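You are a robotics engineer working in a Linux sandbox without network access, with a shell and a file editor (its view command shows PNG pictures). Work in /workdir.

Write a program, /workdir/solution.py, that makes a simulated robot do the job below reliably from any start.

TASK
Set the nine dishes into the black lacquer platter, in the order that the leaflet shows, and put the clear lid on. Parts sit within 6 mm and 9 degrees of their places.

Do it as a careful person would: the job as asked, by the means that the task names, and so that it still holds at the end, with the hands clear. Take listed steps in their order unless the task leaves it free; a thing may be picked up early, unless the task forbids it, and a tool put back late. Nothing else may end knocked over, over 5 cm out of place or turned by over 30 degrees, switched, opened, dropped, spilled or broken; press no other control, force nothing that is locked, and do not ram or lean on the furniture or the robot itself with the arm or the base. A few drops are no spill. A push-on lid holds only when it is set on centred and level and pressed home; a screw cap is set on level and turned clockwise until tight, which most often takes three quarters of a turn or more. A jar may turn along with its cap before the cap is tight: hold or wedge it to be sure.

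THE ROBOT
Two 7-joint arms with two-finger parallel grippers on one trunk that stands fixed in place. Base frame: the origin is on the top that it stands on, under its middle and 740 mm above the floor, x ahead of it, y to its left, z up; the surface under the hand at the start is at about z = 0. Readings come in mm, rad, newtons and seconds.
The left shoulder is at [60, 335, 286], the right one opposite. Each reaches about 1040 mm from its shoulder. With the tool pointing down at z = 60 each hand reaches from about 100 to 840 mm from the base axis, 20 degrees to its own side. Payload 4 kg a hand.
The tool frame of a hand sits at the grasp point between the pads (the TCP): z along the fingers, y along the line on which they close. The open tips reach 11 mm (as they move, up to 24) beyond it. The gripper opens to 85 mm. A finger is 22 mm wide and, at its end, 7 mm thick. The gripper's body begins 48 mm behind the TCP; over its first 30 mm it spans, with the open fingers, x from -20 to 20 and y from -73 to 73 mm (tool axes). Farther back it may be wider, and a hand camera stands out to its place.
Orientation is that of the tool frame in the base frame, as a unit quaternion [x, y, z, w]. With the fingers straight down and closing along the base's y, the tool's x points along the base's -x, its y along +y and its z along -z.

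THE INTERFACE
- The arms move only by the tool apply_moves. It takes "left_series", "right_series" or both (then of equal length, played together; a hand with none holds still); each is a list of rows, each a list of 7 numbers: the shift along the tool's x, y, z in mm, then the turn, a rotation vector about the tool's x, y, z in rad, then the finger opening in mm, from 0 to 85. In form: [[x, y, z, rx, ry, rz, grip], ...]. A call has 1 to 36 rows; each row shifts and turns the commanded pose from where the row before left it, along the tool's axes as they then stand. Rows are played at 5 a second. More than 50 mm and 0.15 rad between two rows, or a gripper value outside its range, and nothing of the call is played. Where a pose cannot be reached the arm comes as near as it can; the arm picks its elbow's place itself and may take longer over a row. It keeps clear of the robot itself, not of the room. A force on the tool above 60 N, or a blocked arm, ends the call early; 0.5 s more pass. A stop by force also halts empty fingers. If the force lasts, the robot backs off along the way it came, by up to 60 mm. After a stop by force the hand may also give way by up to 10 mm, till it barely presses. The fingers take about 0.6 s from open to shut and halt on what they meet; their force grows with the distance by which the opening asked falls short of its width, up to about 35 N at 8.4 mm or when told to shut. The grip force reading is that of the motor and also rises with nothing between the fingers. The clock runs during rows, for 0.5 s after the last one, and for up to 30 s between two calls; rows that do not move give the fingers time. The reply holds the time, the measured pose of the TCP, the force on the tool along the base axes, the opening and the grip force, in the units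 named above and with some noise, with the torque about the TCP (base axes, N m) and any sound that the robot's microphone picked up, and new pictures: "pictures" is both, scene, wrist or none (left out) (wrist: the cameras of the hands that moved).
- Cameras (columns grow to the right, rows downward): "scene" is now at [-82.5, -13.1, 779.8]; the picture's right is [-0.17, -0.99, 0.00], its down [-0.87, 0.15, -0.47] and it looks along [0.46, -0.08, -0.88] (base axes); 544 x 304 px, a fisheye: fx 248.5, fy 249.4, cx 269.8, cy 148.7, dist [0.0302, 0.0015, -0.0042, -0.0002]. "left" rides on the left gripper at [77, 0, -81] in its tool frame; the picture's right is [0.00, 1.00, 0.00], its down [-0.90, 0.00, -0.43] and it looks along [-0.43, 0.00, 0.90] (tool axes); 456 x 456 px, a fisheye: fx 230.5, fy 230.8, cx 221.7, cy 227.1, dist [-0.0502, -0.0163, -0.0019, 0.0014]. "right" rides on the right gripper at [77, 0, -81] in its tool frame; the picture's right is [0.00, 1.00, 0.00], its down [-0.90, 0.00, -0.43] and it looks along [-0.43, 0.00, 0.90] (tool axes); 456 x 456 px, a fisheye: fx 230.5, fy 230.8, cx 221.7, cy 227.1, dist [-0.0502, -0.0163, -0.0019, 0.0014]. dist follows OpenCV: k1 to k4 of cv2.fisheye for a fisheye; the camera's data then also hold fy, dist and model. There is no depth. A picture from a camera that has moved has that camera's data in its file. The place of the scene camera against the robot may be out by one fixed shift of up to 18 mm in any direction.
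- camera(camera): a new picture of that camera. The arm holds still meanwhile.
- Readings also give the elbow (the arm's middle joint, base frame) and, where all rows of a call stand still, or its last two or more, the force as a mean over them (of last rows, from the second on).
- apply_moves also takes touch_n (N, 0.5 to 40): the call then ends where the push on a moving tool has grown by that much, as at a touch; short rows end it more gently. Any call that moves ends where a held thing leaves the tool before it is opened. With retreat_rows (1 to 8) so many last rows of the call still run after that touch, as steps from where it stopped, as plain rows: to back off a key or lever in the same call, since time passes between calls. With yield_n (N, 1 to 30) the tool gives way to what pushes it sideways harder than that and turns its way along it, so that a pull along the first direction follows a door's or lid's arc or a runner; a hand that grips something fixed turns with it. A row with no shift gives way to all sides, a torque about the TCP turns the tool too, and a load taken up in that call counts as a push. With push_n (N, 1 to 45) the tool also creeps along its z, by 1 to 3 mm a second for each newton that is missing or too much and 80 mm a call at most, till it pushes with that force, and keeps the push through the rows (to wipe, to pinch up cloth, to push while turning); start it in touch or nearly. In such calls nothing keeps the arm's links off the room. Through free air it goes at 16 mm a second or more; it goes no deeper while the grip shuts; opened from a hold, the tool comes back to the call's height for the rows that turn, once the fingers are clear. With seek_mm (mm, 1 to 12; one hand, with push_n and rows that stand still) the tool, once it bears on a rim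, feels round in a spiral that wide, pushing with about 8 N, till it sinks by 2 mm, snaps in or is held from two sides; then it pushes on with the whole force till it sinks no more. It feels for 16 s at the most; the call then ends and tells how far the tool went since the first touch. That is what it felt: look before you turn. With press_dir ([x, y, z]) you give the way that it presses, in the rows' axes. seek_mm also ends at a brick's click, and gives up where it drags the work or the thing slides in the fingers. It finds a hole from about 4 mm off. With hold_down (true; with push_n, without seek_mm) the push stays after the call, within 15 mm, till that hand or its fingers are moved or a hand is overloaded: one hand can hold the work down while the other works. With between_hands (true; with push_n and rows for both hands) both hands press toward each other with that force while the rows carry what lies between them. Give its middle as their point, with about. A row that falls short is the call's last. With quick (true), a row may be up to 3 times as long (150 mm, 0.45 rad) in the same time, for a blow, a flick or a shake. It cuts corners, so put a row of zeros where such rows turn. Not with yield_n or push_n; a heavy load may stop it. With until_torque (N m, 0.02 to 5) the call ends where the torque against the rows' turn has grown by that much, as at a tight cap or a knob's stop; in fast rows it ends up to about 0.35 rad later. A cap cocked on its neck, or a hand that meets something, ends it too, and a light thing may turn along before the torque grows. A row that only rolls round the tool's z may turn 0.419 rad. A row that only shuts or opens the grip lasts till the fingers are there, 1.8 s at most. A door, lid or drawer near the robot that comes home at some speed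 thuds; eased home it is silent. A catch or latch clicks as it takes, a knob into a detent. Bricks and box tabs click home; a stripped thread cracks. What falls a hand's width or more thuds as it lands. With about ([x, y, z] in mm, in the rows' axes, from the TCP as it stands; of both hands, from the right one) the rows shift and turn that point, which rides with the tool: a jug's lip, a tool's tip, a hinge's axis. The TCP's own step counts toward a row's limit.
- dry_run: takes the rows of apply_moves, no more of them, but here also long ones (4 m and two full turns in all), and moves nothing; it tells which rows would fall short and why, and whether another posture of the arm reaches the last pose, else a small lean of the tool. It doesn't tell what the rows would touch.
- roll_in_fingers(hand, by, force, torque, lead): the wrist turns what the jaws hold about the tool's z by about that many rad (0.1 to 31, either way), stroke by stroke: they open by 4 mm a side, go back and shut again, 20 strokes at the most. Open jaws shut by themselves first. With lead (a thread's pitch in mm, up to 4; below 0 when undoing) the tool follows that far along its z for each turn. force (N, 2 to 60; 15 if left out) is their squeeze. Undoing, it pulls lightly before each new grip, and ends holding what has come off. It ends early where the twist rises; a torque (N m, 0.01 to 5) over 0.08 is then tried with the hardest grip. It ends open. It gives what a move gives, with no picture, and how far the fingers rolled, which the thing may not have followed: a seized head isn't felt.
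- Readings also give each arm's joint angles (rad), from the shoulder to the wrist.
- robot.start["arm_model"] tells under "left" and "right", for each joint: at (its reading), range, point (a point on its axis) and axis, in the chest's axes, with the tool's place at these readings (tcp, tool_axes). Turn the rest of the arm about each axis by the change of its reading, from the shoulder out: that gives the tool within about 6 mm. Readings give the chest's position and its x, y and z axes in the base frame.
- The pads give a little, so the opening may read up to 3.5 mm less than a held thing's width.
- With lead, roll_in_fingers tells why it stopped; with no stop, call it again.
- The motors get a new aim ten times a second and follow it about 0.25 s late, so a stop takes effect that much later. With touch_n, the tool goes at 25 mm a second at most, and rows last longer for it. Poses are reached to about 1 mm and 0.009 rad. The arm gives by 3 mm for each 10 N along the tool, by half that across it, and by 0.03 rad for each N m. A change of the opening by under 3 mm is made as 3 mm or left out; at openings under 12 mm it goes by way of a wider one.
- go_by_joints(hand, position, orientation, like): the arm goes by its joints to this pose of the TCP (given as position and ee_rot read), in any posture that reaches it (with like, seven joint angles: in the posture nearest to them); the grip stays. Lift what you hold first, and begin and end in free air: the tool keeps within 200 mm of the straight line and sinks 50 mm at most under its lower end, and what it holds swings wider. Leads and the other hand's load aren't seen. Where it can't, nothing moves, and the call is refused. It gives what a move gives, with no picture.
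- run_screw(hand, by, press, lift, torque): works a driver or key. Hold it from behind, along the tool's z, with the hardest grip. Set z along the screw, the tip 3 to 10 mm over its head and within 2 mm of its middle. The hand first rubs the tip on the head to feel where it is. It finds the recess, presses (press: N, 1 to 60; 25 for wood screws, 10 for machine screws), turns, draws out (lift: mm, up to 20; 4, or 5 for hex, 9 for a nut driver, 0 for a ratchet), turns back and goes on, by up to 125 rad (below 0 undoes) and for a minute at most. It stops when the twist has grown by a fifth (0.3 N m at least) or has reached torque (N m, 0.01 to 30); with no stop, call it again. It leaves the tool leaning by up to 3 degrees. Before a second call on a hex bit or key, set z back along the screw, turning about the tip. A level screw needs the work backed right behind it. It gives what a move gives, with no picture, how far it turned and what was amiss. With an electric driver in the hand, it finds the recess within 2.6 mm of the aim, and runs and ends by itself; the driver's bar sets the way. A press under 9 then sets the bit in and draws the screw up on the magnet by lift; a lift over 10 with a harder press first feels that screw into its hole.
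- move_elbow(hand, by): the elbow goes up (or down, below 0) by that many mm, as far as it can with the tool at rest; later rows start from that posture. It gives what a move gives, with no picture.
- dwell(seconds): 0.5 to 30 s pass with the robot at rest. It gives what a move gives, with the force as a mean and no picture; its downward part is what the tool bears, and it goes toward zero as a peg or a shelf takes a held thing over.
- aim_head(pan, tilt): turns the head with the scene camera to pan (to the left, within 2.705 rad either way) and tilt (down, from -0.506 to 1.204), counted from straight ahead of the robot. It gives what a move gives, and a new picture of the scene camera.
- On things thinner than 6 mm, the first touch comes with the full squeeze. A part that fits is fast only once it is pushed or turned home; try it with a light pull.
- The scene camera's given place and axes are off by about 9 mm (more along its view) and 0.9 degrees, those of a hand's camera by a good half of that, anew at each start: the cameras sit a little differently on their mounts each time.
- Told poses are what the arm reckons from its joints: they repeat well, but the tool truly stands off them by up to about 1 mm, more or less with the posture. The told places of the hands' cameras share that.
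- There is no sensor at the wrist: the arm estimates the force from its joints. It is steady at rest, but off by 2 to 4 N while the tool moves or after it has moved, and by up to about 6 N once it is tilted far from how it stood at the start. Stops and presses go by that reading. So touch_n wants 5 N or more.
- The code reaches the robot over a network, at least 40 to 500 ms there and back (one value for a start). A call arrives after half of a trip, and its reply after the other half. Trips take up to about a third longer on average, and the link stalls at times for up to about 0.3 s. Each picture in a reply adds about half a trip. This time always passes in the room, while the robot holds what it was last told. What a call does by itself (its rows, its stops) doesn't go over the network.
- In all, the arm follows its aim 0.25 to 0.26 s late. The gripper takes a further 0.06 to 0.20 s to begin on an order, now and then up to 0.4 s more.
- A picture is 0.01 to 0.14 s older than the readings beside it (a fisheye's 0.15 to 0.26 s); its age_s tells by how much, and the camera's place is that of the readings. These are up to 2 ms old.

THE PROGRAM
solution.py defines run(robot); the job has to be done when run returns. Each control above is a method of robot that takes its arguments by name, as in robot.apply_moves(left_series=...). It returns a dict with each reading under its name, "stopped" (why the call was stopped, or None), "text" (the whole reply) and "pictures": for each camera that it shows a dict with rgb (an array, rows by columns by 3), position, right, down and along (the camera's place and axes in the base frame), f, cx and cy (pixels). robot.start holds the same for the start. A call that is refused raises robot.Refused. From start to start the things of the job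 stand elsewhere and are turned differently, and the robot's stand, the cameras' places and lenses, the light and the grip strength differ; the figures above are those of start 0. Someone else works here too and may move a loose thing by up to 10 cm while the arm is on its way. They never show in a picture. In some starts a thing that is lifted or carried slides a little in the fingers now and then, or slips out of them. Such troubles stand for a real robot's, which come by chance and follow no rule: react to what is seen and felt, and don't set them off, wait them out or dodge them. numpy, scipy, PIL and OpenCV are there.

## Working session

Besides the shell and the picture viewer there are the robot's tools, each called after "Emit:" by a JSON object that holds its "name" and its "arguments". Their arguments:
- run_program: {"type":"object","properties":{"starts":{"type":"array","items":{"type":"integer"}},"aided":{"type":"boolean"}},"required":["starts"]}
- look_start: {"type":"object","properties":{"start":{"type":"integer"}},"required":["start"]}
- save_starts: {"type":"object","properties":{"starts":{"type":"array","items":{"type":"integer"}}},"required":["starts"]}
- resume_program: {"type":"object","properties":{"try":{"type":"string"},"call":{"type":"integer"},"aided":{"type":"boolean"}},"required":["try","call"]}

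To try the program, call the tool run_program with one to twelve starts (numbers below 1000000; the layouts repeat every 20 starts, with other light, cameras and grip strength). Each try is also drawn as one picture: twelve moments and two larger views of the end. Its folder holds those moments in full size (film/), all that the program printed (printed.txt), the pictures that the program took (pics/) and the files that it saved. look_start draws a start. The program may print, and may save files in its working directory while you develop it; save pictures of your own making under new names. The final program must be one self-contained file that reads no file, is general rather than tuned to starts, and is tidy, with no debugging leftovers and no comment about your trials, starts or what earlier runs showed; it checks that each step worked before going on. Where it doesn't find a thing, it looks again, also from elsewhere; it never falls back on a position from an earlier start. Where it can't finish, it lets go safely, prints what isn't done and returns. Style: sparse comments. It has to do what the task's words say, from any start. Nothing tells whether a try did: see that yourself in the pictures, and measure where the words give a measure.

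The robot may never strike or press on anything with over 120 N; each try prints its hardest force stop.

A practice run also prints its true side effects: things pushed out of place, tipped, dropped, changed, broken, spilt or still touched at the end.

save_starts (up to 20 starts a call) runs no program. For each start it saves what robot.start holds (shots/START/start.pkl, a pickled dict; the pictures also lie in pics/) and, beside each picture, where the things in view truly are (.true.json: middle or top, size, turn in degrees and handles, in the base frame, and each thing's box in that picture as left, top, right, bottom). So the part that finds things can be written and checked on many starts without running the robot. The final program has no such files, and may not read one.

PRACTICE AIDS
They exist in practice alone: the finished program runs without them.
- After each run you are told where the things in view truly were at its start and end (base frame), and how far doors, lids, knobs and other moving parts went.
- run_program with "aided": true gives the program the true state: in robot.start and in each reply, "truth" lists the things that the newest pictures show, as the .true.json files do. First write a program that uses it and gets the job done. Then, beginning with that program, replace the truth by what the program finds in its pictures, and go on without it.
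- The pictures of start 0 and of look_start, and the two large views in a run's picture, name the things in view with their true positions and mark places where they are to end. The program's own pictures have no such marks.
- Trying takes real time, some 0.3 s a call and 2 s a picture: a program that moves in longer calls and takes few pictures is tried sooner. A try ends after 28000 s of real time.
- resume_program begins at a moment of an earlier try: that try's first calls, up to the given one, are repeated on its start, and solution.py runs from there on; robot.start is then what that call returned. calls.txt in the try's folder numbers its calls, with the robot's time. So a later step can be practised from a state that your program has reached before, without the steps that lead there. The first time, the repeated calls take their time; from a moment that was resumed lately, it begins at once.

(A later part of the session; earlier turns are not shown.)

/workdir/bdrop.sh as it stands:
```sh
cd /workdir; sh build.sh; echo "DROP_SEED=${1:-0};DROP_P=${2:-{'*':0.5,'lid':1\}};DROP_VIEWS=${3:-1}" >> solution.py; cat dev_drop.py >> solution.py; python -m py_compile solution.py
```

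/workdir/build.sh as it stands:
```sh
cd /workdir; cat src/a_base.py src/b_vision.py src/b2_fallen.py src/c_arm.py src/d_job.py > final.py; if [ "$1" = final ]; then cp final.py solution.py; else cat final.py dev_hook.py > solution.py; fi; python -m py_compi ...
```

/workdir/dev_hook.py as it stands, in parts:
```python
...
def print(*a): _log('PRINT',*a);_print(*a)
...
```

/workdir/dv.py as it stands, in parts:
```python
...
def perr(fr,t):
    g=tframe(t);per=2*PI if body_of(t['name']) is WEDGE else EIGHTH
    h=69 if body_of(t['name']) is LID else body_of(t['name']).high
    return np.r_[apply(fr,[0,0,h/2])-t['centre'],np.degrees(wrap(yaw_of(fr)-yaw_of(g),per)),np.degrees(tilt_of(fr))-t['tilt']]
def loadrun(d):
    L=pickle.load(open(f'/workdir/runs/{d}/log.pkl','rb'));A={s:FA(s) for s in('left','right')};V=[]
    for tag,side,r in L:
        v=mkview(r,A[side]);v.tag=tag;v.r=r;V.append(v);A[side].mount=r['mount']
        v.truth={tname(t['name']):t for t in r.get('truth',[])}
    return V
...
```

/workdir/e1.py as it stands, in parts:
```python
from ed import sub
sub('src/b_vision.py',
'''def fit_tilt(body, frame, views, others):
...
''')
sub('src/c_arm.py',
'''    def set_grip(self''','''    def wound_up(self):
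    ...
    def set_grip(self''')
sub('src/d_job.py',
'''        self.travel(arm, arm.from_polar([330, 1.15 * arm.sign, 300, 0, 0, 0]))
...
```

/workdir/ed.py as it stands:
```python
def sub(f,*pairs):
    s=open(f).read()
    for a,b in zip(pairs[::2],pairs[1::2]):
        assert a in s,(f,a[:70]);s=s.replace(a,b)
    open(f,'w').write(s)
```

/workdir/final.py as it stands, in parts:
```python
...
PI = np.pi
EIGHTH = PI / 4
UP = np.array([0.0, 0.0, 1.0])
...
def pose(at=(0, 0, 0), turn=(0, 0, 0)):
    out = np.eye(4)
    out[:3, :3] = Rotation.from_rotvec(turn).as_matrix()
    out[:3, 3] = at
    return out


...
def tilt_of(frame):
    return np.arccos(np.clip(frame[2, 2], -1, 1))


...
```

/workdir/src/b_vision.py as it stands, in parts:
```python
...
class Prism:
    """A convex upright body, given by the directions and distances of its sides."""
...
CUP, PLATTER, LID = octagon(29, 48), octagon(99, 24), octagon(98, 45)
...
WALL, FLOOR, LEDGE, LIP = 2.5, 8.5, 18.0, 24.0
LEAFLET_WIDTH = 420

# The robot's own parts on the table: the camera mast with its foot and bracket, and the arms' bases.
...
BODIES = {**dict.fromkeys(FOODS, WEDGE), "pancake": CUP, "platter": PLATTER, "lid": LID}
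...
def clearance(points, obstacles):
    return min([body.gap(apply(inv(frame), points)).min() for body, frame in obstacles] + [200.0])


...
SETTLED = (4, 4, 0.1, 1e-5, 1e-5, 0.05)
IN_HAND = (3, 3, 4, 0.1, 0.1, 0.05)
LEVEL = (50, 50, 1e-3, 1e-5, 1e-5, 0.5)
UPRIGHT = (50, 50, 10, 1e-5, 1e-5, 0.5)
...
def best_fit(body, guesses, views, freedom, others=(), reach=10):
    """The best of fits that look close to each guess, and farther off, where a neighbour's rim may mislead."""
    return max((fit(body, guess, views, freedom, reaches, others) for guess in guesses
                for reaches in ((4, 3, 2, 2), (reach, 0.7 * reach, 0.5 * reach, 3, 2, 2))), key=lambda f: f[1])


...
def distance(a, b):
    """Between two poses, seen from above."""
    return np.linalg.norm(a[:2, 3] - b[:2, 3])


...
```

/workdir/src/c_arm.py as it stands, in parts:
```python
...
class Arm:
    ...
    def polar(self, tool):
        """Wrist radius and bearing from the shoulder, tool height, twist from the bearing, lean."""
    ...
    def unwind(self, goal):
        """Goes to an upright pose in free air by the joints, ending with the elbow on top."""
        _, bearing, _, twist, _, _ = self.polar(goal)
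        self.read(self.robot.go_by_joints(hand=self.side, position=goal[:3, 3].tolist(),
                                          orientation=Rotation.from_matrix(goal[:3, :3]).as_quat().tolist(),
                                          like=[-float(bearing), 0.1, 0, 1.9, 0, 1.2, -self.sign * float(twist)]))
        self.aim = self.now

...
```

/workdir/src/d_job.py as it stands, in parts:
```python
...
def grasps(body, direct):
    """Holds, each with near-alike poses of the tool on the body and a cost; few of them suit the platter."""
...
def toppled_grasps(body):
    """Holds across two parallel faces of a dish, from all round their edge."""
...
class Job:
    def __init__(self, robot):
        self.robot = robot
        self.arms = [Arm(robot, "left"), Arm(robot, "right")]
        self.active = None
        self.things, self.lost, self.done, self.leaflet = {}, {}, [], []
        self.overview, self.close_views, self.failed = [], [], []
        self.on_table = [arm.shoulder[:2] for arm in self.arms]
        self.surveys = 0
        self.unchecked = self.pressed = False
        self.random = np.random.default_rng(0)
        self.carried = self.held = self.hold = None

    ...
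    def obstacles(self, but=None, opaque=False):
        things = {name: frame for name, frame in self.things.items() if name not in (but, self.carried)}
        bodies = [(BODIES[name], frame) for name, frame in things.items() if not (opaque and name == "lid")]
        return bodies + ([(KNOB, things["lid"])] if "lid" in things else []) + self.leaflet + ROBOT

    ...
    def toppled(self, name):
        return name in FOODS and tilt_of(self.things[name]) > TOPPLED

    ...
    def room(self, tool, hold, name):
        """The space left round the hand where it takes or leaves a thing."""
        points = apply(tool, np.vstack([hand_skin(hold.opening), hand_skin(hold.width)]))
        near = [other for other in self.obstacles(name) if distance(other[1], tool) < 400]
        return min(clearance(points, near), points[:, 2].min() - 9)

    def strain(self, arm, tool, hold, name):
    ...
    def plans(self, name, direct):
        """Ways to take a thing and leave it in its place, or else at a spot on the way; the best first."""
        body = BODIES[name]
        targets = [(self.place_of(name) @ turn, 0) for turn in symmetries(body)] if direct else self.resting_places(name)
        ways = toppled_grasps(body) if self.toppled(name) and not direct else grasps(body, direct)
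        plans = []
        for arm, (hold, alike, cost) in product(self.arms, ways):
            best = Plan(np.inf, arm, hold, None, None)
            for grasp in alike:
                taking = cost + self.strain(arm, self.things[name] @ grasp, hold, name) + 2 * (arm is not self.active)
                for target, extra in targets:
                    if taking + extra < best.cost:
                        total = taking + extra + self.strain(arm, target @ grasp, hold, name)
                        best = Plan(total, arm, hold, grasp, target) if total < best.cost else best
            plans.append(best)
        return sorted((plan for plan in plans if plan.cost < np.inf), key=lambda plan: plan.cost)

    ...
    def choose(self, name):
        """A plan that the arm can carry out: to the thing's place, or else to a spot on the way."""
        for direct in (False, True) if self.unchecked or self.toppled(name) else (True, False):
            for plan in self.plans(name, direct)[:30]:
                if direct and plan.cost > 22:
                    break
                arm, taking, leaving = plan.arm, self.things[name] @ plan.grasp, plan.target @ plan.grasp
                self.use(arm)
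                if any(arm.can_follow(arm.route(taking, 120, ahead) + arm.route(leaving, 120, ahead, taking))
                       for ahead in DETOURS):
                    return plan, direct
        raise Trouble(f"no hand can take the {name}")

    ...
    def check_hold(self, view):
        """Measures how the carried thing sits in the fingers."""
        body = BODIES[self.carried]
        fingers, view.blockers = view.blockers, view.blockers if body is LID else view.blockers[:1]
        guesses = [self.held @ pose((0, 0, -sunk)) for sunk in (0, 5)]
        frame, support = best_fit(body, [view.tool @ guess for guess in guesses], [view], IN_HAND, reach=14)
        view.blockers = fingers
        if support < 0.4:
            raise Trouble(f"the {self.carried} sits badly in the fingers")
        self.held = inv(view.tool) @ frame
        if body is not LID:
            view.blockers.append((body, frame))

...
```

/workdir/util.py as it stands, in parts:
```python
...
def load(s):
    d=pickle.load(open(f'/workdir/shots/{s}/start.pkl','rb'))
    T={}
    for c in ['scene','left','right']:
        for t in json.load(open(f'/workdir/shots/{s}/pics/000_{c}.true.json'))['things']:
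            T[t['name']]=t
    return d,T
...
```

```bash
cd /workdir && cat > e2.py <<'E'
from ed import sub
sub('src/c_arm.py','like=[-float(bearing), 0.1, 0, 1.9, 0, 1.2, -self.sign * float(twist)]))','like=like))',
'''        _, bearing, _, twist, _, _ = self.polar(goal)
''','''        _, bearing, _, twist, _, _ = self.polar(goal).tolist()
        like = [-self.sign * bearing, 0.1, 0.0, 1.9, 0.0, 1.2, -self.sign * twist]
''')
sub('src/b_vision.py','''LEAFLET_WIDTH = 420
''','''PLATTER_WALLS = [Prism(np.arange(4) * PI / 2 + k * EIGHTH, (99, 41, -87.5, 41), 0, LIP) for k in range(8)]
LEAFLET_WIDTH = 420
''')
sub('src/d_job.py',
'''        near = [other for other in self.obstacles(name) if distance(other[1], tool) < 400]
        return min(clearance(points, near), points[:, 2].min() - 9)
''','''        near = [(part, frame) for body, frame in self.obstacles(name) if distance(frame, tool) < 400
                for part in (PLATTER_WALLS if body is PLATTER else [body])]
        return min(clearance(points, near), points[:, 2].min() - 9) + self.leeway
''',
'''        ways = toppled_grasps(body) if self.toppled(name) and not direct else grasps(body, direct)
''','''        ways = [*grasps(body, direct), *(toppled_grasps(body) if self.toppled(name) and not direct else ())]
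''',
'''        for direct in (False, True) if self.unchecked or self.toppled(name) else (True, False):
''','''        ways = (False, True) if self.unchecked or self.toppled(name) else (True, False)
        for leeway, direct in product((0, 4), ways):
            self.leeway = leeway
''',
'        self.surveys = 0\n','        self.surveys = self.leeway = 0\n')
E
python e2.py && sh bdrop.sh 0 "{'*':0.3,'lid':0.7}" 0; grep -v -E "^ *[0-9.]+ +(fit|pic |dry)" runs/020_start24/debug.txt | grep -E -B32 -A10 "lid does not go in" | cut -c1-200; grep -v -E "^ *[0-9.]+ +(pic |dry)" runs/020_start24/debug.txt | grep -B14 -A8 "has moved" | cut -c1-170
```

```text
1257.8 choose lid right direct=False w26 cost 4.7 lean 0.00 take [445.63, 0.68, 104.53, 0.75, 0.28, -0.14] leave [304.47, 0.17, 76.3, -0.28, 0.0, 0.0] (3.3s)
1295.4    # 598 right 8 {'touch_n': 9} [329.9, 3.7, 103.7] F [-0.3, 0.3, -0.6] w 43.6 0.2  
1298.2 pick lid w 26.0 [310.3  16.8  31.7] yaw 81.7 tilt 17.5 ERR [ -2.1   0.9 -14.4] 1.7 tilt 17 (0.8s)
1304.2   hold change [ 0.6 -0.2 -1.3] [ 0.   0.8 -2.7]  ERR [ 0.5 -0.7 -0.7] 0.3 tilt 1
1307.6    # 604 right 11 {'touch_n': 9} [359.6, -279.3, 93.9] F [-0.1, -0.1, -1.1] w 26.0 28.4  
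1310.3    # 605 right 17 {'touch_n': 6} [359.5, -279.0, 85.3] F [-0.4, 0.0, -1.9] w 26.0 28.3 stopped in row 9 (right hand): TOUCH 
1310.3   let go at [ 121.  -311.6  -10.3] yaw -0.2 tilt 0.1
1325.1 locate lid [ 359.8 -279.4    7.7] yaw 38.5 tilt 0.0 ERR [-0.2 -0.4 -0.8] 0.5 tilt 0 (2.1s)
1330.7 recheck ['carrot', 'cucumber', 'egg white', 'beef', 'pickled radish', 'egg yolk', 'mushroom', 'red cabbage', 'pancake'] (0.4s)
1330.7 choose lid right direct=True w26 cost 0.8 lean 0.00 take [304.42, 0.17, 83.97, -0.29, -0.0, -0.0] leave [433.3, 1.05, 94.3, -0.38, 0.0, 0.0] (2.1s)
1349.5    # 622 right 8 {'touch_n': 9} [361.0, -280.3, 83.5] F [-0.5, 0.0, -0.8] w 43.6 0.0  
1352.4 pick lid w 26.0 [ 360.2 -279.7    7.8] yaw 38.3 tilt 0.0 ERR [  0.2   0.3 -14.7] 0.3 tilt 0 (0.5s)
1357.6   hold change [-1.1  0.1  0.7] [ 0.6  1.4 -0.1]  ERR [ 0.6 -0.2 -0.4] 0.3 tilt 0
1357.6 hover platter [275.3  44.1  -0. ] yaw -6.5 tilt 0.0 ERR [ 0.3  0.1 -0. ] -0.5 tilt 0 (0.1s)
1362.4    # 630 right 12 {'touch_n': 9} [274.7, 44.3, 104.1] F [0.1, -0.2, -2.2] w 26.0 28.4  
1364.0    # 631 right 4 {'touch_n': 9} [275.8, 44.7, 98.7] F [-0.9, -0.9, 3.6] w 26.0 28.5  
1366.1    # 633 right 2 {'touch_n': 9} [273.2, 45.3, 103.5] F [0.5, 0.2, -2.6] w 26.0 28.8  
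1367.6    # 634 right 4 {'touch_n': 9} [273.8, 44.2, 98.0] F [0.3, -2.0, 2.1] w 26.0 28.3  
1369.7    # 636 right 2 {'touch_n': 9} [274.8, 43.0, 104.2] F [-0.8, 0.7, -3.0] w 26.0 28.4  
1371.2    # 637 right 4 {'touch_n': 9} [274.7, 43.5, 98.7] F [-0.9, 1.7, 3.7] w 26.0 28.6  
1373.3    # 639 right 2 {'touch_n': 9} [276.6, 44.2, 103.6] F [-1.2, 0.5, -2.3] w 26.0 28.6  
1374.9    # 640 right 4 {'touch_n': 9} [277.2, 44.7, 99.2] F [-3.1, -0.5, 4.4] w 26.0 28.9  
1377.0    # 642 right 2 {'touch_n': 9} [275.2, 46.5, 103.9] F [-0.7, -0.3, -3.1] w 26.0 28.2  
1378.6    # 643 right 4 {'touch_n': 9} [275.9, 46.0, 98.6] F [0.5, 1.4, 2.7] w 26.0 28.5  
1380.9    # 645 right 2 {'touch_n': 9} [274.3, 41.5, 103.9] F [-1.0, 0.3, -2.2] w 26.0 28.3  
1382.4    # 646 right 4 {'touch_n': 9} [274.2, 42.5, 98.9] F [0.0, 0.8, 1.9] w 26.0 28.3  
1384.5    # 648 right 2 {'touch_n': 9} [278.2, 44.2, 104.3] F [-0.3, 0.9, -3.4] w 26.0 28.7  
1386.0    # 649 right 4 {'touch_n': 9} [277.9, 44.3, 98.8] F [-1.5, -0.3, 4.1] w 26.0 28.4  
1388.1    # 651 right 2 {'touch_n': 9} [275.6, 47.8, 104.1] F [0.1, 1.1, -2.2] w 26.0 28.2  
1389.7    # 652 right 4 {'touch_n': 9} [276.2, 46.4, 98.9] F [0.0, -2.1, 4.9] w 26.0 28.3  
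1391.9    # 654 right 2 {'touch_n': 9} [272.4, 45.2, 103.6] F [-0.2, 2.0, -2.8] w 26.0 28.1  
1393.4    # 655 right 4 {'touch_n': 9} [272.1, 45.3, 98.6] F [-1.6, -0.3, 3.9] w 26.0 28.4  
1394.5 PRINT Trying again: the lid does not go in
1400.5   hold change [ 0.2  1.  -2. ] [-0.4  1.   2.3]  ERR [ 0.7 -0.4 -0.6] -0.3 tilt 2
1403.9    # 660 right 11 {'touch_n': 9} [358.8, -280.8, 92.5] F [-0.4, 1.2, -1.5] w 26.0 28.3  
1406.2    # 661 right 16 {'touch_n': 6} [359.2, -280.7, 85.1] F [-0.7, 1.3, -2.9] w 26.0 28.4 stopped in row 8 (right hand): TOUCH 
1406.2   let go at [ 120.4 -312.5  -10.5] yaw 0.3 tilt 0.2
1417.7 unwind right [0.093, 0.248, 1.534, 1.838, -0.253, 1.304, 0.356] [-0.086, 0.122, 1.208, 1.827, -0.117, 1.276, 0.173] (np.float64(0.17998918752740456), np.float64(0.00454608565457411)) ['clock: 1
1432.1 locate lid [ 359.  -278.8    7.8] yaw -6.3 tilt 0.0 ERR [-0.   0.2 -0.7] -0.3 tilt 0 (2.1s)
1432.1 choose lid right direct=True w26 cost 0.9 lean 0.00 take [303.64, 0.18, 84.08, 0.5, -0.0, -0.0] leave [433.41, 1.05, 94.3, -0.38, 0.0, 0.0] (2.2s)
1443.9    # 677 right 8 {'touch_n': 9} [359.2, -279.2, 83.8] F [-0.1, 1.0, 0.8] w 43.6 0.1  
1446.8 pick lid w 26.0 [ 359.2 -279.1    7.9] yaw -6.3 tilt 0.0 ERR [  0.2  -0.1 -14.6] -0.3 tilt 0 (0.5s)
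1452.0   hold change [ 0.2 -0.2  0.1] [-0.9  0.2 -0.5]  ERR [-0.3 -0.2 -0.3] -0.6 tilt 0
 919.8      fit upright 0.62 [ 0.4 -0.3  1.4] 0.0
 919.8      fit free 0.61 [-0.2 -0.2 -0.1] 4.1
 919.8      fit free 0.61 [-0.2 -0.2 -0.1] 4.1
 919.8      fit free 0.61 [-2.1 -1.3 -1.4] 4.0
 919.8      fit free 0.61 [-2.1 -1.3 -1.4] 4.0
 919.8 locate red cabbage [351.8 361.9   8.9] yaw -139.7 tilt 0.0 ERR [-0.2 -0.1  0.9] 0.3 tilt 0 (2.1s)
 919.8 choose red cabbage left direct=True w56 cost 3.8 lean 0.00 take [293.29, 0.1, 49.88, 2.17, -0.0, 0.0] leave [361.48, -0.77, 49.5, -0.13, -0.0, 0.0] (0.2s)
 927.4      fit upright 0.64 [-0. -0. -0.] 0.0
 927.4      fit upright 0.64 [-0. -0. -0.] 0.0
 927.4      fit free 0.63 [ 0.3 -0.   0.1] 0.6
 927.4      fit free 0.63 [ 0.3 -0.   0.1] 0.6
 927.4      fit free 0.63 [ 0.3 -0.   0.1] 0.6
 927.4      fit free 0.63 [ 0.3 -0.   0.1] 0.6
 927.4      fit settled 0.0 [0. 0. 0.] 0.0
 927.4 PRINT Trying again: the red cabbage has moved
 935.6      fit upright 0.99 [ 0.1  0.  -0. ] 0.0
 935.6      fit upright 0.99 [ 0.1  0.  -0. ] 0.0
 935.6      fit free 0.98 [0. 0. 0.] 0.9
 935.6      fit free 0.98 [0. 0. 0.] 0.9
 935.6      fit free 0.99 [0.4 0.3 0. ] 0.9
 935.6      fit free 0.99 [0.4 0.3 0. ] 0.9
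 935.6      fit upright 0.73 [0.1 0.1 0.3] 0.0
 935.6      fit upright 0.73 [0.1 0.1 0.3] 0.0
```

```bash
cd /workdir && grep -v -E "^ *[0-9.]+ +(pic |dry)" runs/020_start24/debug.txt | awk '$1>=1452' | cut -c1-200; grep -v -E "^ *[0-9.]+ +(dry)" runs/020_start24/debug.txt | awk '$1>=1352 && $1<=1358' | cut -c1-200; for f in runs/016*/debug.txt runs/020*21/debug.txt runs/019*/debug.txt; do grep -A40 "pick lid" $f | grep -E "touch_n|push_n" | tail -4 | sed -E 's/.*\} \[[^,]*,[^,]*, ([0-9.]+)\] F \[[^,]*,[^,]*, ([-0-9.]+)\].*/\1 \2/' | tr '\n' '|'; grep "let go" $f | tail -1 | cut -c8-; done
```

```text
          platter [273.2  45.5  -0. ] yaw -6.3 tilt 0.0 ERR [-0.8  0.5 -0. ] -0.3 tilt 0
          carrot [333.6 231.4   4.5] yaw -2.1 tilt 2.7 ERR [ 3.   4.7 -3.5] 0.9 tilt 0
          cucumber [ 192.1 -393.4    2.8] yaw -79.0 tilt 6.2 ERR [-2.6 -5.2 -3.3] -0.0 tilt 11
          egg white [208.9 373.3   5. ] yaw -127.1 tilt 1.6 ERR [-3.7 -0.8 -3. ] -1.1 tilt 0
          beef [457.5 230.9   4.1] yaw 74.2 tilt 0.6 ERR [ 0.4 -4.1 -3.9] 2.2 tilt 0
          pickled radish [ 262.4 -175.2    3.4] yaw -104.3 tilt 0.4 ERR [ 1.3 -3.3 -4.6] 0.7 tilt 0
          egg yolk [223.2 245.7   5. ] yaw 75.0 tilt 2.2 ERR [ 2.1  4.  -3.1] 0.0 tilt 0
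          mushroom [464.9 442.4   5.1] yaw -51.8 tilt 1.7 ERR [ 3.4 -2.8 -2.9] 1.2 tilt 0
          red cabbage [350.1 360.6   4. ] yaw -139.7 tilt 0.7 ERR [-1.7 -1.3 -4. ] 0.3 tilt 0
          pancake [ 239.7 -253.5    5.8] yaw 36.4 tilt 2.5 ERR [ 0.7 -4.5 -2.2] -0.6 tilt 0
          lid [ 435.8 -360.5    4.6] yaw 6.2 tilt 3.3 ERR [ 0.7 -2.3 -2. ] 0.2 tilt 3 (21.8s)
1452.0      fit hand 0.9 [-0.1 -0.9  0.2] 0.9
1452.0      fit hand 0.9 [-0.1 -0.9  0.2] 0.9
1452.0      fit hand 0.9 [-0.1 -0.9  5.2] 0.9
1452.0      fit hand 0.9 [-0.1 -0.9  5.2] 0.9
1452.0   hold change [ 0.2 -0.2  0.1] [-0.9  0.2 -0.5]  ERR [-0.3 -0.2 -0.3] -0.6 tilt 0
1452.0      fit level 1.0 [-0.2  0.3 -0. ] 0.0
1452.0 hover platter [275.2  44.4  -0. ] yaw -6.4 tilt 0.0 ERR [ 0.2  0.4 -0. ] -0.4 tilt 0 (0.2s)
1457.0    # 685 right 12 {'touch_n': 9} [275.5, 44.5, 104.4] F [-1.1, 0.2, -1.9] w 26.0 28.6  
1458.6    # 686 right 4 {'touch_n': 9} [274.7, 44.7, 97.3] F [-0.7, 1.3, -1.5] w 26.0 28.4  
1461.0    # 687 right 10 {'touch_n': 6} [274.5, 44.7, 93.6] F [-0.8, 1.0, -2.0] w 26.0 28.6 stopped in row 9 (right hand): TOUCH 
1463.4    # 688 right 8 {'push_n': 20, 'press_dir': [np.float64(-0.012776039427777086), np.float64(0.006058121982184679), np.float64(0.9999000309903928)]} [274.7, 45.1, 93.2] F [-4.4, -4.9, 17.8] w 26
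1463.4   let go at [-0.2  0.9 -1. ] yaw 0.0 tilt 0.0
1469.3      fit level 0.99 [ 1.1  0.  -0. ] 0.0
1469.3 confirm lid True off [-1.1 -0.3 -1.6] yaw -0.2 tilt 0.4 ERR [-0.2 -0.8 -1.1] -0.2 tilt 0 (0.1s)
1469.3 PRINT The platter is filled and its lid is on.
1481.8 unwind right [0.089, 0.176, 1.466, 1.841, -0.188, 1.281, 0.278] [-0.098, 0.12, 1.199, 1.827, -0.12, 1.276, 0.178] (np.float64(0.21846530981457), np.float64(0.006020099316762558)) ['clock: 1481.
1352.4 pick lid w 26.0 [ 360.2 -279.7    7.8] yaw 38.3 tilt 0.0 ERR [  0.2   0.3 -14.7] 0.3 tilt 0 (0.5s)
1357.6    pic 122 # 627 right hover lid [1.691, 0.641, 0.988, 1.829, -0.625, 1.021, 0.225]
1357.6      fit hand 0.91 [-0.8 -2.1  0.7] 1.6
1357.6      fit hand 0.91 [-0.8 -2.1  0.7] 1.6
1357.6      fit hand 0.91 [-0.8 -2.1  5.7] 1.6
1357.6      fit hand 0.91 [-0.8 -2.1  5.7] 1.6
1357.6   hold change [-1.1  0.1  0.7] [ 0.6  1.4 -0.1]  ERR [ 0.6 -0.2 -0.4] 0.3 tilt 0
1357.6      fit level 0.86 [-0.   0.1 -0. ] 0.0
1357.6 hover platter [275.3  44.1  -0. ] yaw -6.5 tilt 0.0 ERR [ 0.3  0.1 -0. ] -0.5 tilt 0 (0.1s)
107.2 -0.6|99.6 -0.5|95.6 -1.1|95.4 17.7|  let go at [ 1.2  0.2 -1.4] yaw 44.9 tilt 0.3
103.6 -0.4|95.2 0.1|92.3 -0.5|91.7 19.1|  let go at [ 0.7 -0.2 -1. ] yaw 45.2 tilt 0.4
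103.6 0.7|96.4 -0.1|92.5 -1.4|92.2 17.1|  let go at [-1.   0.2 -0.4] yaw 90.0 tilt 0.1
103.7 0.3|96.8 -0.4|93.4 -0.1|92.4 17.8|  let go at [ 0.   0.7 -1.1] yaw 90.1 tilt 0.2
104.4 -1.5|96.5 -1.9|94.2 -0.1|93.4 17.3|  let go at [ 0.7  0.7 -0.6] yaw 45.0 tilt 0.4
104.6 -0.9|96.5 -0.8|93.0 1.0|92.5 16.7|  let go at [ 0.2 -0.7 -0.9] yaw 90.2 tilt 0.2
105.6 -0.5|96.6 -0.6|93.9 -1.2|93.2 18.4|  let go at [ 0.5  0.1 -0.9] yaw -0.1 tilt 0.3
104.3 -0.6|95.6 -1.0|93.1 -0.8|92.9 15.7|  let go at [ 1.4 -0.  -0.5] yaw 89.9 tilt 0.3
105.4 -1.3|97.8 -1.4|93.5 -1.2|93.3 16.7|  let go at [ 1.  -0.3 -1.1] yaw 90.0 tilt 0.2
107.0 0.4|99.1 -1.5|95.8 -1.8|95.7 18.9|  let go at [ 0.4  0.4 -1. ] yaw 45.3 tilt 0.3
104.0 -1.8|96.3 -2.1|92.9 -1.7|92.8 18.2|  let go at [-0.1  0.6 -0.4] yaw 44.8 tilt 0.3
105.6 -1.2|96.5 1.0|93.3 -1.5|92.1 18.4|  let go at [-0.4  0.7 -1.5] yaw 90.2 tilt 0.1
104.9 -1.5|96.5 -0.6|93.4 -0.1|93.1 19.7|  let go at [ 0.4  0.1 -1. ] yaw 0.2 tilt 0.4
105.0 -0.8|97.6 -2.1|93.2 -2.2|92.9 17.3|  let go at [-0.   0.3 -1.2] yaw 135.2 tilt 0.3
105.2 0.6|97.0 0.7|95.2 -0.4|92.5 18.4|  let go at [-0.2  0.9 -1. ] yaw 45.2 tilt 0.1
```

```bash
cd /workdir && cat > t20.py <<'E'
from dv import *
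import glob
R={}
for d in sorted(glob.glob('runs/016*')+glob.glob('runs/019*')+glob.glob('runs/020*')):
    V=loadrun(d[5:])
    for v in V:
        n=v.r['carried']
        if not v.tag.startswith('hover') or n not in v.truth or n is None: continue
        v.arm.mount=v.r['mount'];b=BODIES[n];t=v.truth[n]
        if b is not LID: v.blockers=v.blockers[:1]
        g=[v.tool@v.r['held']@pose((0,0,-s)) for s in(0,5)]
        f1,s1=best_fit(b,g,[v],IN_HAND,reach=14);f0,s0=best_fit(b,g,[v],(3,3,4,1e-5,1e-5,.05),reach=14)
        R.setdefault('lid' if b is LID else 'cup' if b is CUP else 'wedge',[]).append((d[5:],n,t['tilt'],np.degrees(tilt_of(f1)),s1,s0,*perr(f1,t)[:4],*perr(f0,t)[:4]))
pickle.dump(R,open('hold.pkl','wb'))
for k,r in R.items():
    a=np.array([x[2:] for x in r]);print(k,len(a));m=a[:,0]==0
    print(' true level: n',m.sum(),'est tilt mean/max',a[m,1].mean().round(2),a[m,1].max().round(2),'gain max',(a[m,2]-a[m,3]).max().round(2),'rms free',np.sqrt((a[m,4:8]**2).mean(0)),'rms fixed',np.sqrt((a[m,8:]**2).mean(0)))
    for x in a[~m][:25]: print('   ',x)
E
python t20.py
```

```text
wedge 136
 true level: n 98 est tilt mean/max 1.66 4.58 gain max 0.13 rms free [18.22 51.87  4.63  2.25] rms fixed [18.17 51.95  4.67  2.28]
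    [ 1.    1.19  0.87  0.82 -2.08  0.52 -0.65 -0.27 -0.42  0.54  0.36  0.07]
    [ 2.    3.18  0.96  0.82 -0.09  1.   -0.47  0.   -0.54  1.26 -0.61  0.72]
    [ 1.    3.17  0.87  0.75  0.08 -3.69 -0.67  1.44  0.07 -2.66  0.17  0.22]
    [ 1.    2.91  0.77  0.74 -1.63 -1.26 -0.   -0.38 -1.05 -1.2   0.37  0.14]
    [ 1.    2.7   0.92  0.81 -0.99  1.39 -0.72 -0.34 -0.11  0.59  0.34  0.4 ]
    [ 1.    0.67  0.86  0.85 -1.64 -0.19  0.02 -0.8  -1.41 -0.2   0.15 -0.48]
    [ 1.    1.82  0.88  0.88  1.13 -0.67  0.15 -0.51  0.01 -0.21  1.26 -1.06]
    [ 1.    1.09  0.9   0.88  0.31 -0.22 -0.56 -1.08  0.75 -0.77  0.09 -0.79]
    [ 1.    1.64  0.94  0.89 -0.6  -0.99 -1.08  0.13  0.35 -1.51 -0.15 -0.4 ]
    [ 2.    0.55  0.95  0.93  0.69 -1.91 -1.21 -1.08  0.54 -1.78 -1.03 -1.25]
    [ 3.    1.67  0.96  0.86 -0.65 -0.87 -0.81 -0.   -0.6  -1.67 -1.26 -0.02]
    [ 3.    3.99  0.87  0.72 -0.68  2.28  0.32 -0.16  1.94  2.04  2.83  0.59]
    [ 1.    0.19  0.87  0.86  0.63  2.14 -0.5   0.31  0.57  2.09 -0.48  0.52]
    [ 1.    2.15  0.88  0.81 -0.46 -1.85 -0.64  1.33  0.15 -0.59  0.6   0.64]
    [ 1.    1.71  0.82  0.79 -1.8  -0.2  -0.91  1.2  -0.66  0.12  0.24  0.57]
    [ 1.    2.9   0.91  0.79  0.86 -1.62 -0.11 -0.63  0.14 -0.43  1.13  0.38]
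    [ 1.    3.91  0.91  0.89  2.05 -0.14 -1.71  1.51 -0.51  0.27  0.74  0.63]
    [ 1.    1.87  0.87  0.86  1.7   0.14 -0.16 -0.63  1.3   0.36  0.16 -0.1 ]
    [ 1.    1.04  0.91  0.87  0.36  0.99  0.18 -0.03  0.23  0.52  0.59  0.44]
    [ 1.    1.2   0.92  0.87 -1.42  0.59 -0.24  0.61 -1.12 -0.15  0.45  0.29]
    [ 1.    1.16  0.9   0.83 -0.05 -1.39 -0.39 -0.52  0.   -0.3   0.5   0.01]
    [ 1.    1.79  0.93  0.87 -0.13  1.08 -0.1  -0.3   0.25  0.45  0.57  0.5 ]
    [ 2.    1.01  0.92  0.88  2.85 -1.44 -0.41  0.76  3.33 -1.57 -0.69  0.6 ]
    [ 1.    1.17  0.94  0.83 -0.34  1.73  0.88 -0.3   0.24  1.25  1.24  0.02]
    [ 1.    2.02  0.88  0.84 -0.87 -1.5   0.18  0.19 -0.36 -1.07  0.85 -0.45]
cup 16
 true level: n 14 est tilt mean/max 0.85 1.48 gain max 0.07 rms free [0.74 1.28 0.47 0.44] rms fixed [0.51 0.72 0.65 0.44]
    [ 1.    0.46  0.88  0.87  0.17 -0.15  0.49 -0.03  0.35 -0.19  0.68  0.39]
    [ 1.    2.49  0.86  0.7  -1.77 -0.37 -1.64 -0.54  0.56 -0.23  0.34  0.06]
lid 17
 true level: n 10 est tilt mean/max 0.63 1.62 gain max 0.12 rms free [0.75 0.93 0.25 0.4 ] rms fixed [0.64 0.99 0.22 0.4 ]
    [ 4.    4.12  0.95  0.64  0.06  0.59 -0.07  0.83  0.18 -1.74 -2.86  1.57]
    [ 1.    0.98  0.99  0.91  0.32 -1.96 -0.2   0.8  -0.11 -1.36 -0.02  0.84]
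    [ 1.    0.53  0.95  0.92  0.24 -0.7  -0.06 -0.4   0.01 -0.42 -0.23 -0.37]
    [ 1.    1.25  0.99  0.91  0.73 -1.62  0.51  0.21  0.46 -1.29  0.95  0.42]
    [ 1.    0.59  0.94  0.94  0.17 -0.68 -0.46  0.55 -0.   -0.49 -0.44  0.41]
    [ 6.    5.96  0.94  0.59  0.26 -0.84  0.28 -0.27 -2.1  -0.51 -0.12 -1.73]
    [ 1.    0.62  0.93  0.93 -0.7  -0.96 -0.7  -0.65 -0.53 -1.37 -0.77 -0.37]
```

```bash
cd /workdir && python - <<'E'
import pickle,numpy as np
np.set_printoptions(precision=2,suppress=True)
R=pickle.load(open('hold.pkl','rb'))
for k,r in R.items():
    a=np.array([x[2:] for x in r]);a=a[np.abs(a[:,4:7]).max(1)<15]
    for thr in (-1,0.08,0.12,0.15,9):
        use=(a[:,2]-a[:,3]>thr)[:,None];e=np.where(use,a[:,4:8],a[:,8:]);tl=np.where(use[:,0],abs(a[:,1]-a[:,0]),a[:,0])
        print(k,thr,use.sum(),'rms',np.sqrt((e**2).mean(0)),'max',abs(e).max(0),'tilt err',tl.mean().round(2),tl.max().round(1))
    print('big',a[a[:,0]>2][:,:4].tolist() if k!='wedge' else a[a[:,0]>2][:,:4].round(2).tolist())
E
```

```text
wedge -1 135 rms [1.22 1.38 0.65 0.59] max [3.01 3.69 1.72 1.51] tilt err 1.48 4.6
wedge 0.08 27 rms [0.91 1.15 0.59 0.44] max [3.33 3.69 1.47 1.44] tilt err 0.59 4.4
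wedge 0.12 13 rms [0.88 1.07 0.6  0.43] max [3.33 3.69 1.47 1.44] tilt err 0.43 4.4
wedge 0.15 5 rms [0.89 0.99 0.63 0.41] max [3.33 3.02 2.83 1.25] tilt err 0.37 3.0
wedge 9 0 rms [0.9  0.99 0.64 0.4 ] max [3.33 3.51 2.83 1.25] tilt err 0.41 5.0
big [[3.0, 1.67, 0.96, 0.86], [3.0, 3.99, 0.87, 0.72], [5.0, 7.47, 0.92, 0.77]]
cup -1 16 rms [0.82 1.2  0.61 0.43] max [1.77 2.26 1.64 0.99] tilt err 0.87 1.5
cup 0.08 1 rms [0.66 0.68 0.75 0.44] max [1.77 1.46 1.64 0.99] tilt err 0.16 1.5
cup 0.12 1 rms [0.66 0.68 0.75 0.44] max [1.77 1.46 1.64 0.99] tilt err 0.16 1.5
cup 0.15 1 rms [0.66 0.68 0.75 0.44] max [1.77 1.46 1.64 0.99] tilt err 0.16 1.5
cup 9 0 rms [0.5  0.67 0.64 0.42] max [0.99 1.46 1.05 0.99] tilt err 0.12 1.0
big []
lid -1 17 rms [0.64 1.03 0.32 0.48] max [1.36 1.96 0.7  0.83] tilt err 0.47 1.6
lid 0.08 4 rms [0.5  0.96 0.38 0.47] max [1.07 1.96 0.95 0.84] tilt err 0.45 1.6
lid 0.12 2 rms [0.53 0.99 0.37 0.47] max [1.07 1.96 0.95 0.84] tilt err 0.3 1.0
lid 0.15 2 rms [0.53 0.99 0.37 0.47] max [1.07 1.96 0.95 0.84] tilt err 0.3 1.0
lid 9 0 rms [0.73 1.05 0.78 0.7 ] max [2.1  1.96 2.86 1.73] tilt err 0.88 6.0
big [[4.0, 4.121892277997389, 0.9467832949937024, 0.6438754305368233], [6.0, 5.958777719653686, 0.9373414607328129, 0.5883366561043251]]
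```

```bash
cd /workdir && cat > e3.py <<'E'
from ed import sub
sub('src/b_vision.py','IN_HAND = (3, 3, 4, 0.1, 0.1, 0.05)\n','SLID = (3, 3, 4, 1e-5, 1e-5, 0.05)\nTIPPED = (3, 3, 4, 0.1, 0.1, 0.05)\n')
sub('src/d_job.py',
'''        guesses = [self.held @ pose((0, 0, -sunk)) for sunk in (0, 5)]
        frame, support = best_fit(body, [view.tool @ guess for guess in guesses], [view], IN_HAND, reach=14)
''','''        guesses = [view.tool @ self.held @ pose(-UP * sunk) for sunk in (0, 5)]
        slid, tipped = (best_fit(body, guesses, [view], freedom, reach=14) for freedom in (SLID, TIPPED))
        frame, support = tipped if tipped[1] > slid[1] + 0.13 else slid
''')
sub('dev_hook.py','IN_HAND','TIPPED')
E
python e3.py && sh bdrop.sh 0 "{'*':0.3,'lid':0.7}" 0
```

```text
(no output)
```

Emit:
{"name": "run_program", "arguments": {"starts": [11,45,26,27,29], "aided": true}}

```text
start 11: the program ran to its end; ended at 1372 s after 642 calls; force stops 0; side effects: none; picture: runs/021_start11/film.png
truly, at the start (base frame, mm): lacquer platter middle [308.0, -159.0, 12.0], turned -177.0 degrees; carrot dish middle [364.0, 52.0, 25.0], turned 167.0 degrees; cucumber dish middle [273.0, -552.0, 25.0], turned 87.0 degrees; egg white dish middle [120.0, 73.0, 17.0], turned 11.0 degrees; beef dish middle [470.0, 90.0, 25.0], turned -134.0 degrees; pickled radish dish middle [215.0, -324.0, 25.0], turned -61.0 degrees; egg yolk dish middle [114.0, 222.0, 17.0], turned -158.0 degrees; mushroom dish middle [484.0, 277.0, 25.0], turned 113.0 degrees; red cabbage dish middle [388.0, 307.0, 22.0], turned 161.0 degrees; pancake dish middle [255.0, -435.0, 32.0], turned 35.0 degrees; platter lid middle [416.0, -474.0, 43.0], turned -173.0 degrees; first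 platter board middle [360.0, 155.0, 4.0], turned -90.0 degrees; second platter board middle [346.0, -449.0, 4.0], turned -85.0 degrees; platter leaflet middle [635.0, -140.0, 133.0], turned -90.0 degrees
truly, at the end (base frame, mm): lacquer platter middle [308.0, -159.0, 12.0], turned -177.0 degrees; carrot dish middle [367.0, -156.0, 25.0], turned -87.0 degrees; cucumber dish middle [353.0, -198.0, 25.0], turned -132.0 degrees; egg white dish middle [311.0, -218.0, 25.0], turned -176.0 degrees; beef dish middle [269.0, -203.0, 25.0], turned 138.0 degrees; pickled radish dish middle [250.0, -162.0, 25.0], turned 93.0 degrees; egg yolk dish middle [265.0, -119.0, 25.0], turned 48.0 degrees; mushroom dish middle [307.0, -100.0, 25.0], turned 3.0 degrees; red cabbage dish middle [349.0, -116.0, 25.0], turned -42.0 degrees; pancake dish middle [307.0, -158.0, 32.0], turned 48.0 degrees; platter lid middle [308.0, -158.0, 52.0], turned -132.0 degrees; second platter board middle [346.0, -449.0, 4.0], turned -85.0 degrees
Trying again: the carrot slipped out
Trying again: the carrot slipped out
Trying again: the egg white slipped out
Trying again: the egg yolk slipped out
Trying again: the mushroom slipped out
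Trying again: the lid slipped out
The platter is filled and its lid is on.
clock 1372.2 pics 123

start 45: the program ran to its end; ended at 1169 s after 521 calls; force stops 0; side effects: none; picture: runs/021_start45/film.png
truly, at the start (base frame, mm): lacquer platter middle [328.0, -119.0, 12.0], turned -93.0 degrees; carrot dish middle [333.0, 112.0, 25.0], turned -112.0 degrees; cucumber dish middle [241.0, -539.0, 25.0], turned -27.0 degrees; egg white dish middle [159.0, 189.0, 17.0], turned 143.0 degrees; beef dish middle [482.0, 119.0, 25.0], turned -171.0 degrees; pickled radish dish middle [233.0, -323.0, 25.0], turned -112.0 degrees; egg yolk dish middle [116.0, 34.0, 17.0], turned -135.0 degrees; mushroom dish middle [461.0, 239.0, 25.0], turned -75.0 degrees; red cabbage dish middle [334.0, 304.0, 23.0], turned 115.0 degrees; pancake dish middle [263.0, -455.0, 32.0], turned -93.0 degrees; platter lid middle [465.0, -549.0, 41.0], turned 8.0 degrees; platter leaflet middle [636.0, -135.0, 133.0], turned -91.0 degrees; second platter board middle [371.0, -460.0, 4.0], turned -93.0 degrees; first platter board middle [370.0, 159.0, 4.0], turned -89.0 degrees
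truly, at the end (base frame, mm): lacquer platter middle [330.0, -120.0, 12.0], turned -93.0 degrees; carrot dish middle [388.0, -123.0, 25.0], turned -93.0 degrees; cucumber dish middle [370.0, -163.0, 25.0], turned -138.0 degrees; egg white dish middle [327.0, -179.0, 25.0], turned 177.0 degrees; beef dish middle [286.0, -160.0, 25.0], turned 132.0 degrees; pickled radish dish middle [271.0, -118.0, 25.0], turned 87.0 degrees; egg yolk dish middle [290.0, -77.0, 25.0], turned 42.0 degrees; mushroom dish middle [334.0, -62.0, 25.0], turned -3.0 degrees; red cabbage dish middle [374.0, -81.0, 25.0], turned -48.0 degrees; pancake dish middle [330.0, -120.0, 32.0], turned -3.0 degrees; platter lid middle [331.0, -121.0, 52.0], turned 86.0 degrees; second platter board middle [371.0, -460.0, 4.0], turned -93.0 degrees
Trying again: the carrot slipped out
Trying again: the beef slipped out
Trying again: the egg yolk slipped out
The platter is filled and its lid is on.
clock 1168.8 pics 103

start 26: the program ran to its end; ended at 1061 s after 519 calls; force stops 0; side effects: none; picture: runs/021_start26/film.png
truly, at the start (base frame, mm): lacquer platter middle [330.0, -242.0, 12.0], turned -88.0 degrees; carrot dish middle [392.0, -71.0, 25.0], turned 178.0 degrees; cucumber dish middle [238.0, -655.0, 25.0], turned 176.0 degrees; egg white dish middle [266.0, -57.0, 25.0], turned -90.0 degrees; beef dish middle [469.0, 20.0, 25.0], turned 47.0 degrees; pickled radish dish middle [257.0, -466.0, 25.0], turned -10.0 degrees; egg yolk dish middle [124.0, -13.0, 17.0], turned -19.0 degrees; mushroom dish middle [410.0, 201.0, 22.0], turned -120.0 degrees; red cabbage dish middle [371.0, 72.0, 25.0], turned -59.0 degrees; pancake dish middle [144.0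, -454.0, 24.0], turned 133.0 degrees; platter lid middle [422.0, -502.0, 43.0], turned -90.0 degrees; first platter board middle [360.0, 55.0, 4.0], turned -90.0 degrees; second platter board middle [360.0, -535.0, 4.0], turned -90.0 degrees; platter leaflet middle [635.0, -240.0, 133.0], turned -90.0 degrees
truly, at the end (base frame, mm): lacquer platter middle [331.0, -243.0, 12.0], turned -88.0 degrees; carrot dish middle [390.0, -242.0, 25.0], turned -88.0 degrees; cucumber dish middle [375.0, -283.0, 25.0], turned -133.0 degrees; egg white dish middle [334.0, -302.0, 25.0], turned -178.0 degrees; beef dish middle [291.0, -286.0, 25.0], turned 137.0 degrees; pickled radish dish middle [273.0, -244.0, 25.0], turned 92.0 degrees; egg yolk dish middle [289.0, -202.0, 25.0], turned 47.0 degrees; mushroom dish middle [330.0, -184.0, 25.0], turned 2.0 degrees; red cabbage dish middle [371.0, -201.0, 25.0], turned -44.0 degrees; pancake dish middle [332.0, -243.0, 32.0], turned 137.0 degrees; platter lid middle [332.0, -243.0, 52.0], turned 2.0 degrees; second platter board middle [360.0, -535.0, 4.0], turned -90.0 degrees
Trying again: the egg white slipped out
Trying again: the pancake slipped out
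Trying again: the lid slipped out
The platter is filled and its lid is on.
clock 1061.0 pics 103

start 27: the program ran to its end; ended at 970 s after 478 calls; force stops 0; side effects: none; picture: runs/021_start27/film.png
truly, at the start (base frame, mm): lacquer platter middle [282.0, -51.0, 12.0], turned -176.0 degrees; carrot dish middle [362.0, 213.0, 25.0], turned -87.0 degrees; cucumber dish middle [232.0, -421.0, 25.0], turned -101.0 degrees; egg white dish middle [114.0, 232.0, 17.0], turned 0.0 degrees; beef dish middle [459.0, 167.0, 25.0], turned 41.0 degrees; pickled radish dish middle [230.0, -215.0, 24.0], turned 68.0 degrees; egg yolk dish middle [195.0, 334.0, 21.0], turned -14.0 degrees; mushroom dish middle [439.0, 357.0, 25.0], turned -54.0 degrees; red cabbage dish middle [355.0, 333.0, 25.0], turned -87.0 degrees; pancake dish middle [250.0, -330.0, 32.0], turned -101.0 degrees; platter lid middle [398.0, -360.0, 43.0], turned -101.0 degrees; first platter board middle [359.0, 273.0, 4.0], turned -87.0 degrees; platter leaflet middle [635.0, -40.0, 133.0], turned -90.0 degrees; second platter board middle [356.0, -351.0, 4.0], turned -101.0 degrees
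truly, at the end (base frame, mm): lacquer platter middle [283.0, -52.0, 12.0], turned -176.0 degrees; carrot dish middle [342.0, -49.0, 25.0], turned -86.0 degrees; cucumber dish middle [327.0, -91.0, 25.0], turned -131.0 degrees; egg white dish middle [288.0, -111.0, 25.0], turned -176.0 degrees; beef dish middle [245.0, -97.0, 25.0], turned 139.0 degrees; pickled radish dish middle [225.0, -57.0, 25.0], turned 95.0 degrees; egg yolk dish middle [241.0, -13.0, 25.0], turned 49.0 degrees; mushroom dish middle [280.0, 7.0, 25.0], turned 4.0 degrees; red cabbage dish middle [323.0, -8.0, 25.0], turned -41.0 degrees; pancake dish middle [284.0, -53.0, 32.0], turned -132.0 degrees; platter lid middle [284.0, -51.0, 52.0], turned -41.0 degrees; second platter board middle [356.0, -351.0, 4.0], turned -101.0 degrees
Trying again: the egg white slipped out
Trying again: the lid slipped out
The platter is filled and its lid is on.
clock 970.0 pics 88

start 29: the program ran to its end; ended at 903 s after 442 calls; force stops 0; side effects: none; picture: runs/021_start29/film.png
truly, at the start (base frame, mm): lacquer platter middle [261.0, 74.0, 12.0], turned 81.0 degrees; carrot dish middle [347.0, 386.0, 25.0], turned 179.0 degrees; cucumber dish middle [225.0, -394.0, 21.0], turned -40.0 degrees; egg white dish middle [265.0, 475.0, 25.0], turned -164.0 degrees; beef dish middle [464.0, 249.0, 25.0], turned 119.0 degrees; pickled radish dish middle [246.0, -125.0, 25.0], turned -149.0 degrees; egg yolk dish middle [284.0, 279.0, 25.0], turned -73.0 degrees; mushroom dish middle [505.0, 495.0, 25.0], turned -146.0 degrees; red cabbage dish middle [451.0, 379.0, 25.0], turned -92.0 degrees; pancake dish middle [112.0, -130.0, 24.0], turned -72.0 degrees; platter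 lid middle [436.0, -320.0, 41.0], turned -14.0 degrees; platter leaflet middle [628.0, 79.0, 133.0], turned -89.0 degrees; second platter board middle [358.0, -232.0, 4.0], turned -90.0 degrees; first platter board middle [357.0, 363.0, 4.0], turned -90.0 degrees
truly, at the end (base frame, mm): lacquer platter middle [262.0, 74.0, 12.0], turned 81.0 degrees; carrot dish middle [320.0, 64.0, 25.0], turned -99.0 degrees; cucumber dish middle [297.0, 27.0, 25.0], turned -144.0 degrees; egg white dish middle [253.0, 16.0, 25.0], turned 171.0 degrees; beef dish middle [215.0, 39.0, 25.0], turned 126.0 degrees; pickled radish dish middle [204.0, 83.0, 25.0], turned 81.0 degrees; egg yolk dish middle [226.0, 121.0, 25.0], turned 36.0 degrees; mushroom dish middle [270.0, 132.0, 25.0], turned -9.0 degrees; red cabbage dish middle [310.0, 108.0, 25.0], turned -54.0 degrees; pancake dish middle [262.0, 73.0, 32.0], turned -145.0 degrees; platter lid middle [263.0, 74.0, 52.0], turned 81.0 degrees; first platter board middle [357.0, 363.0, 4.0], turned -90.0 degrees
Trying again: the pancake slipped out
The platter is filled and its lid is on.
clock 903.0 pics 84
```

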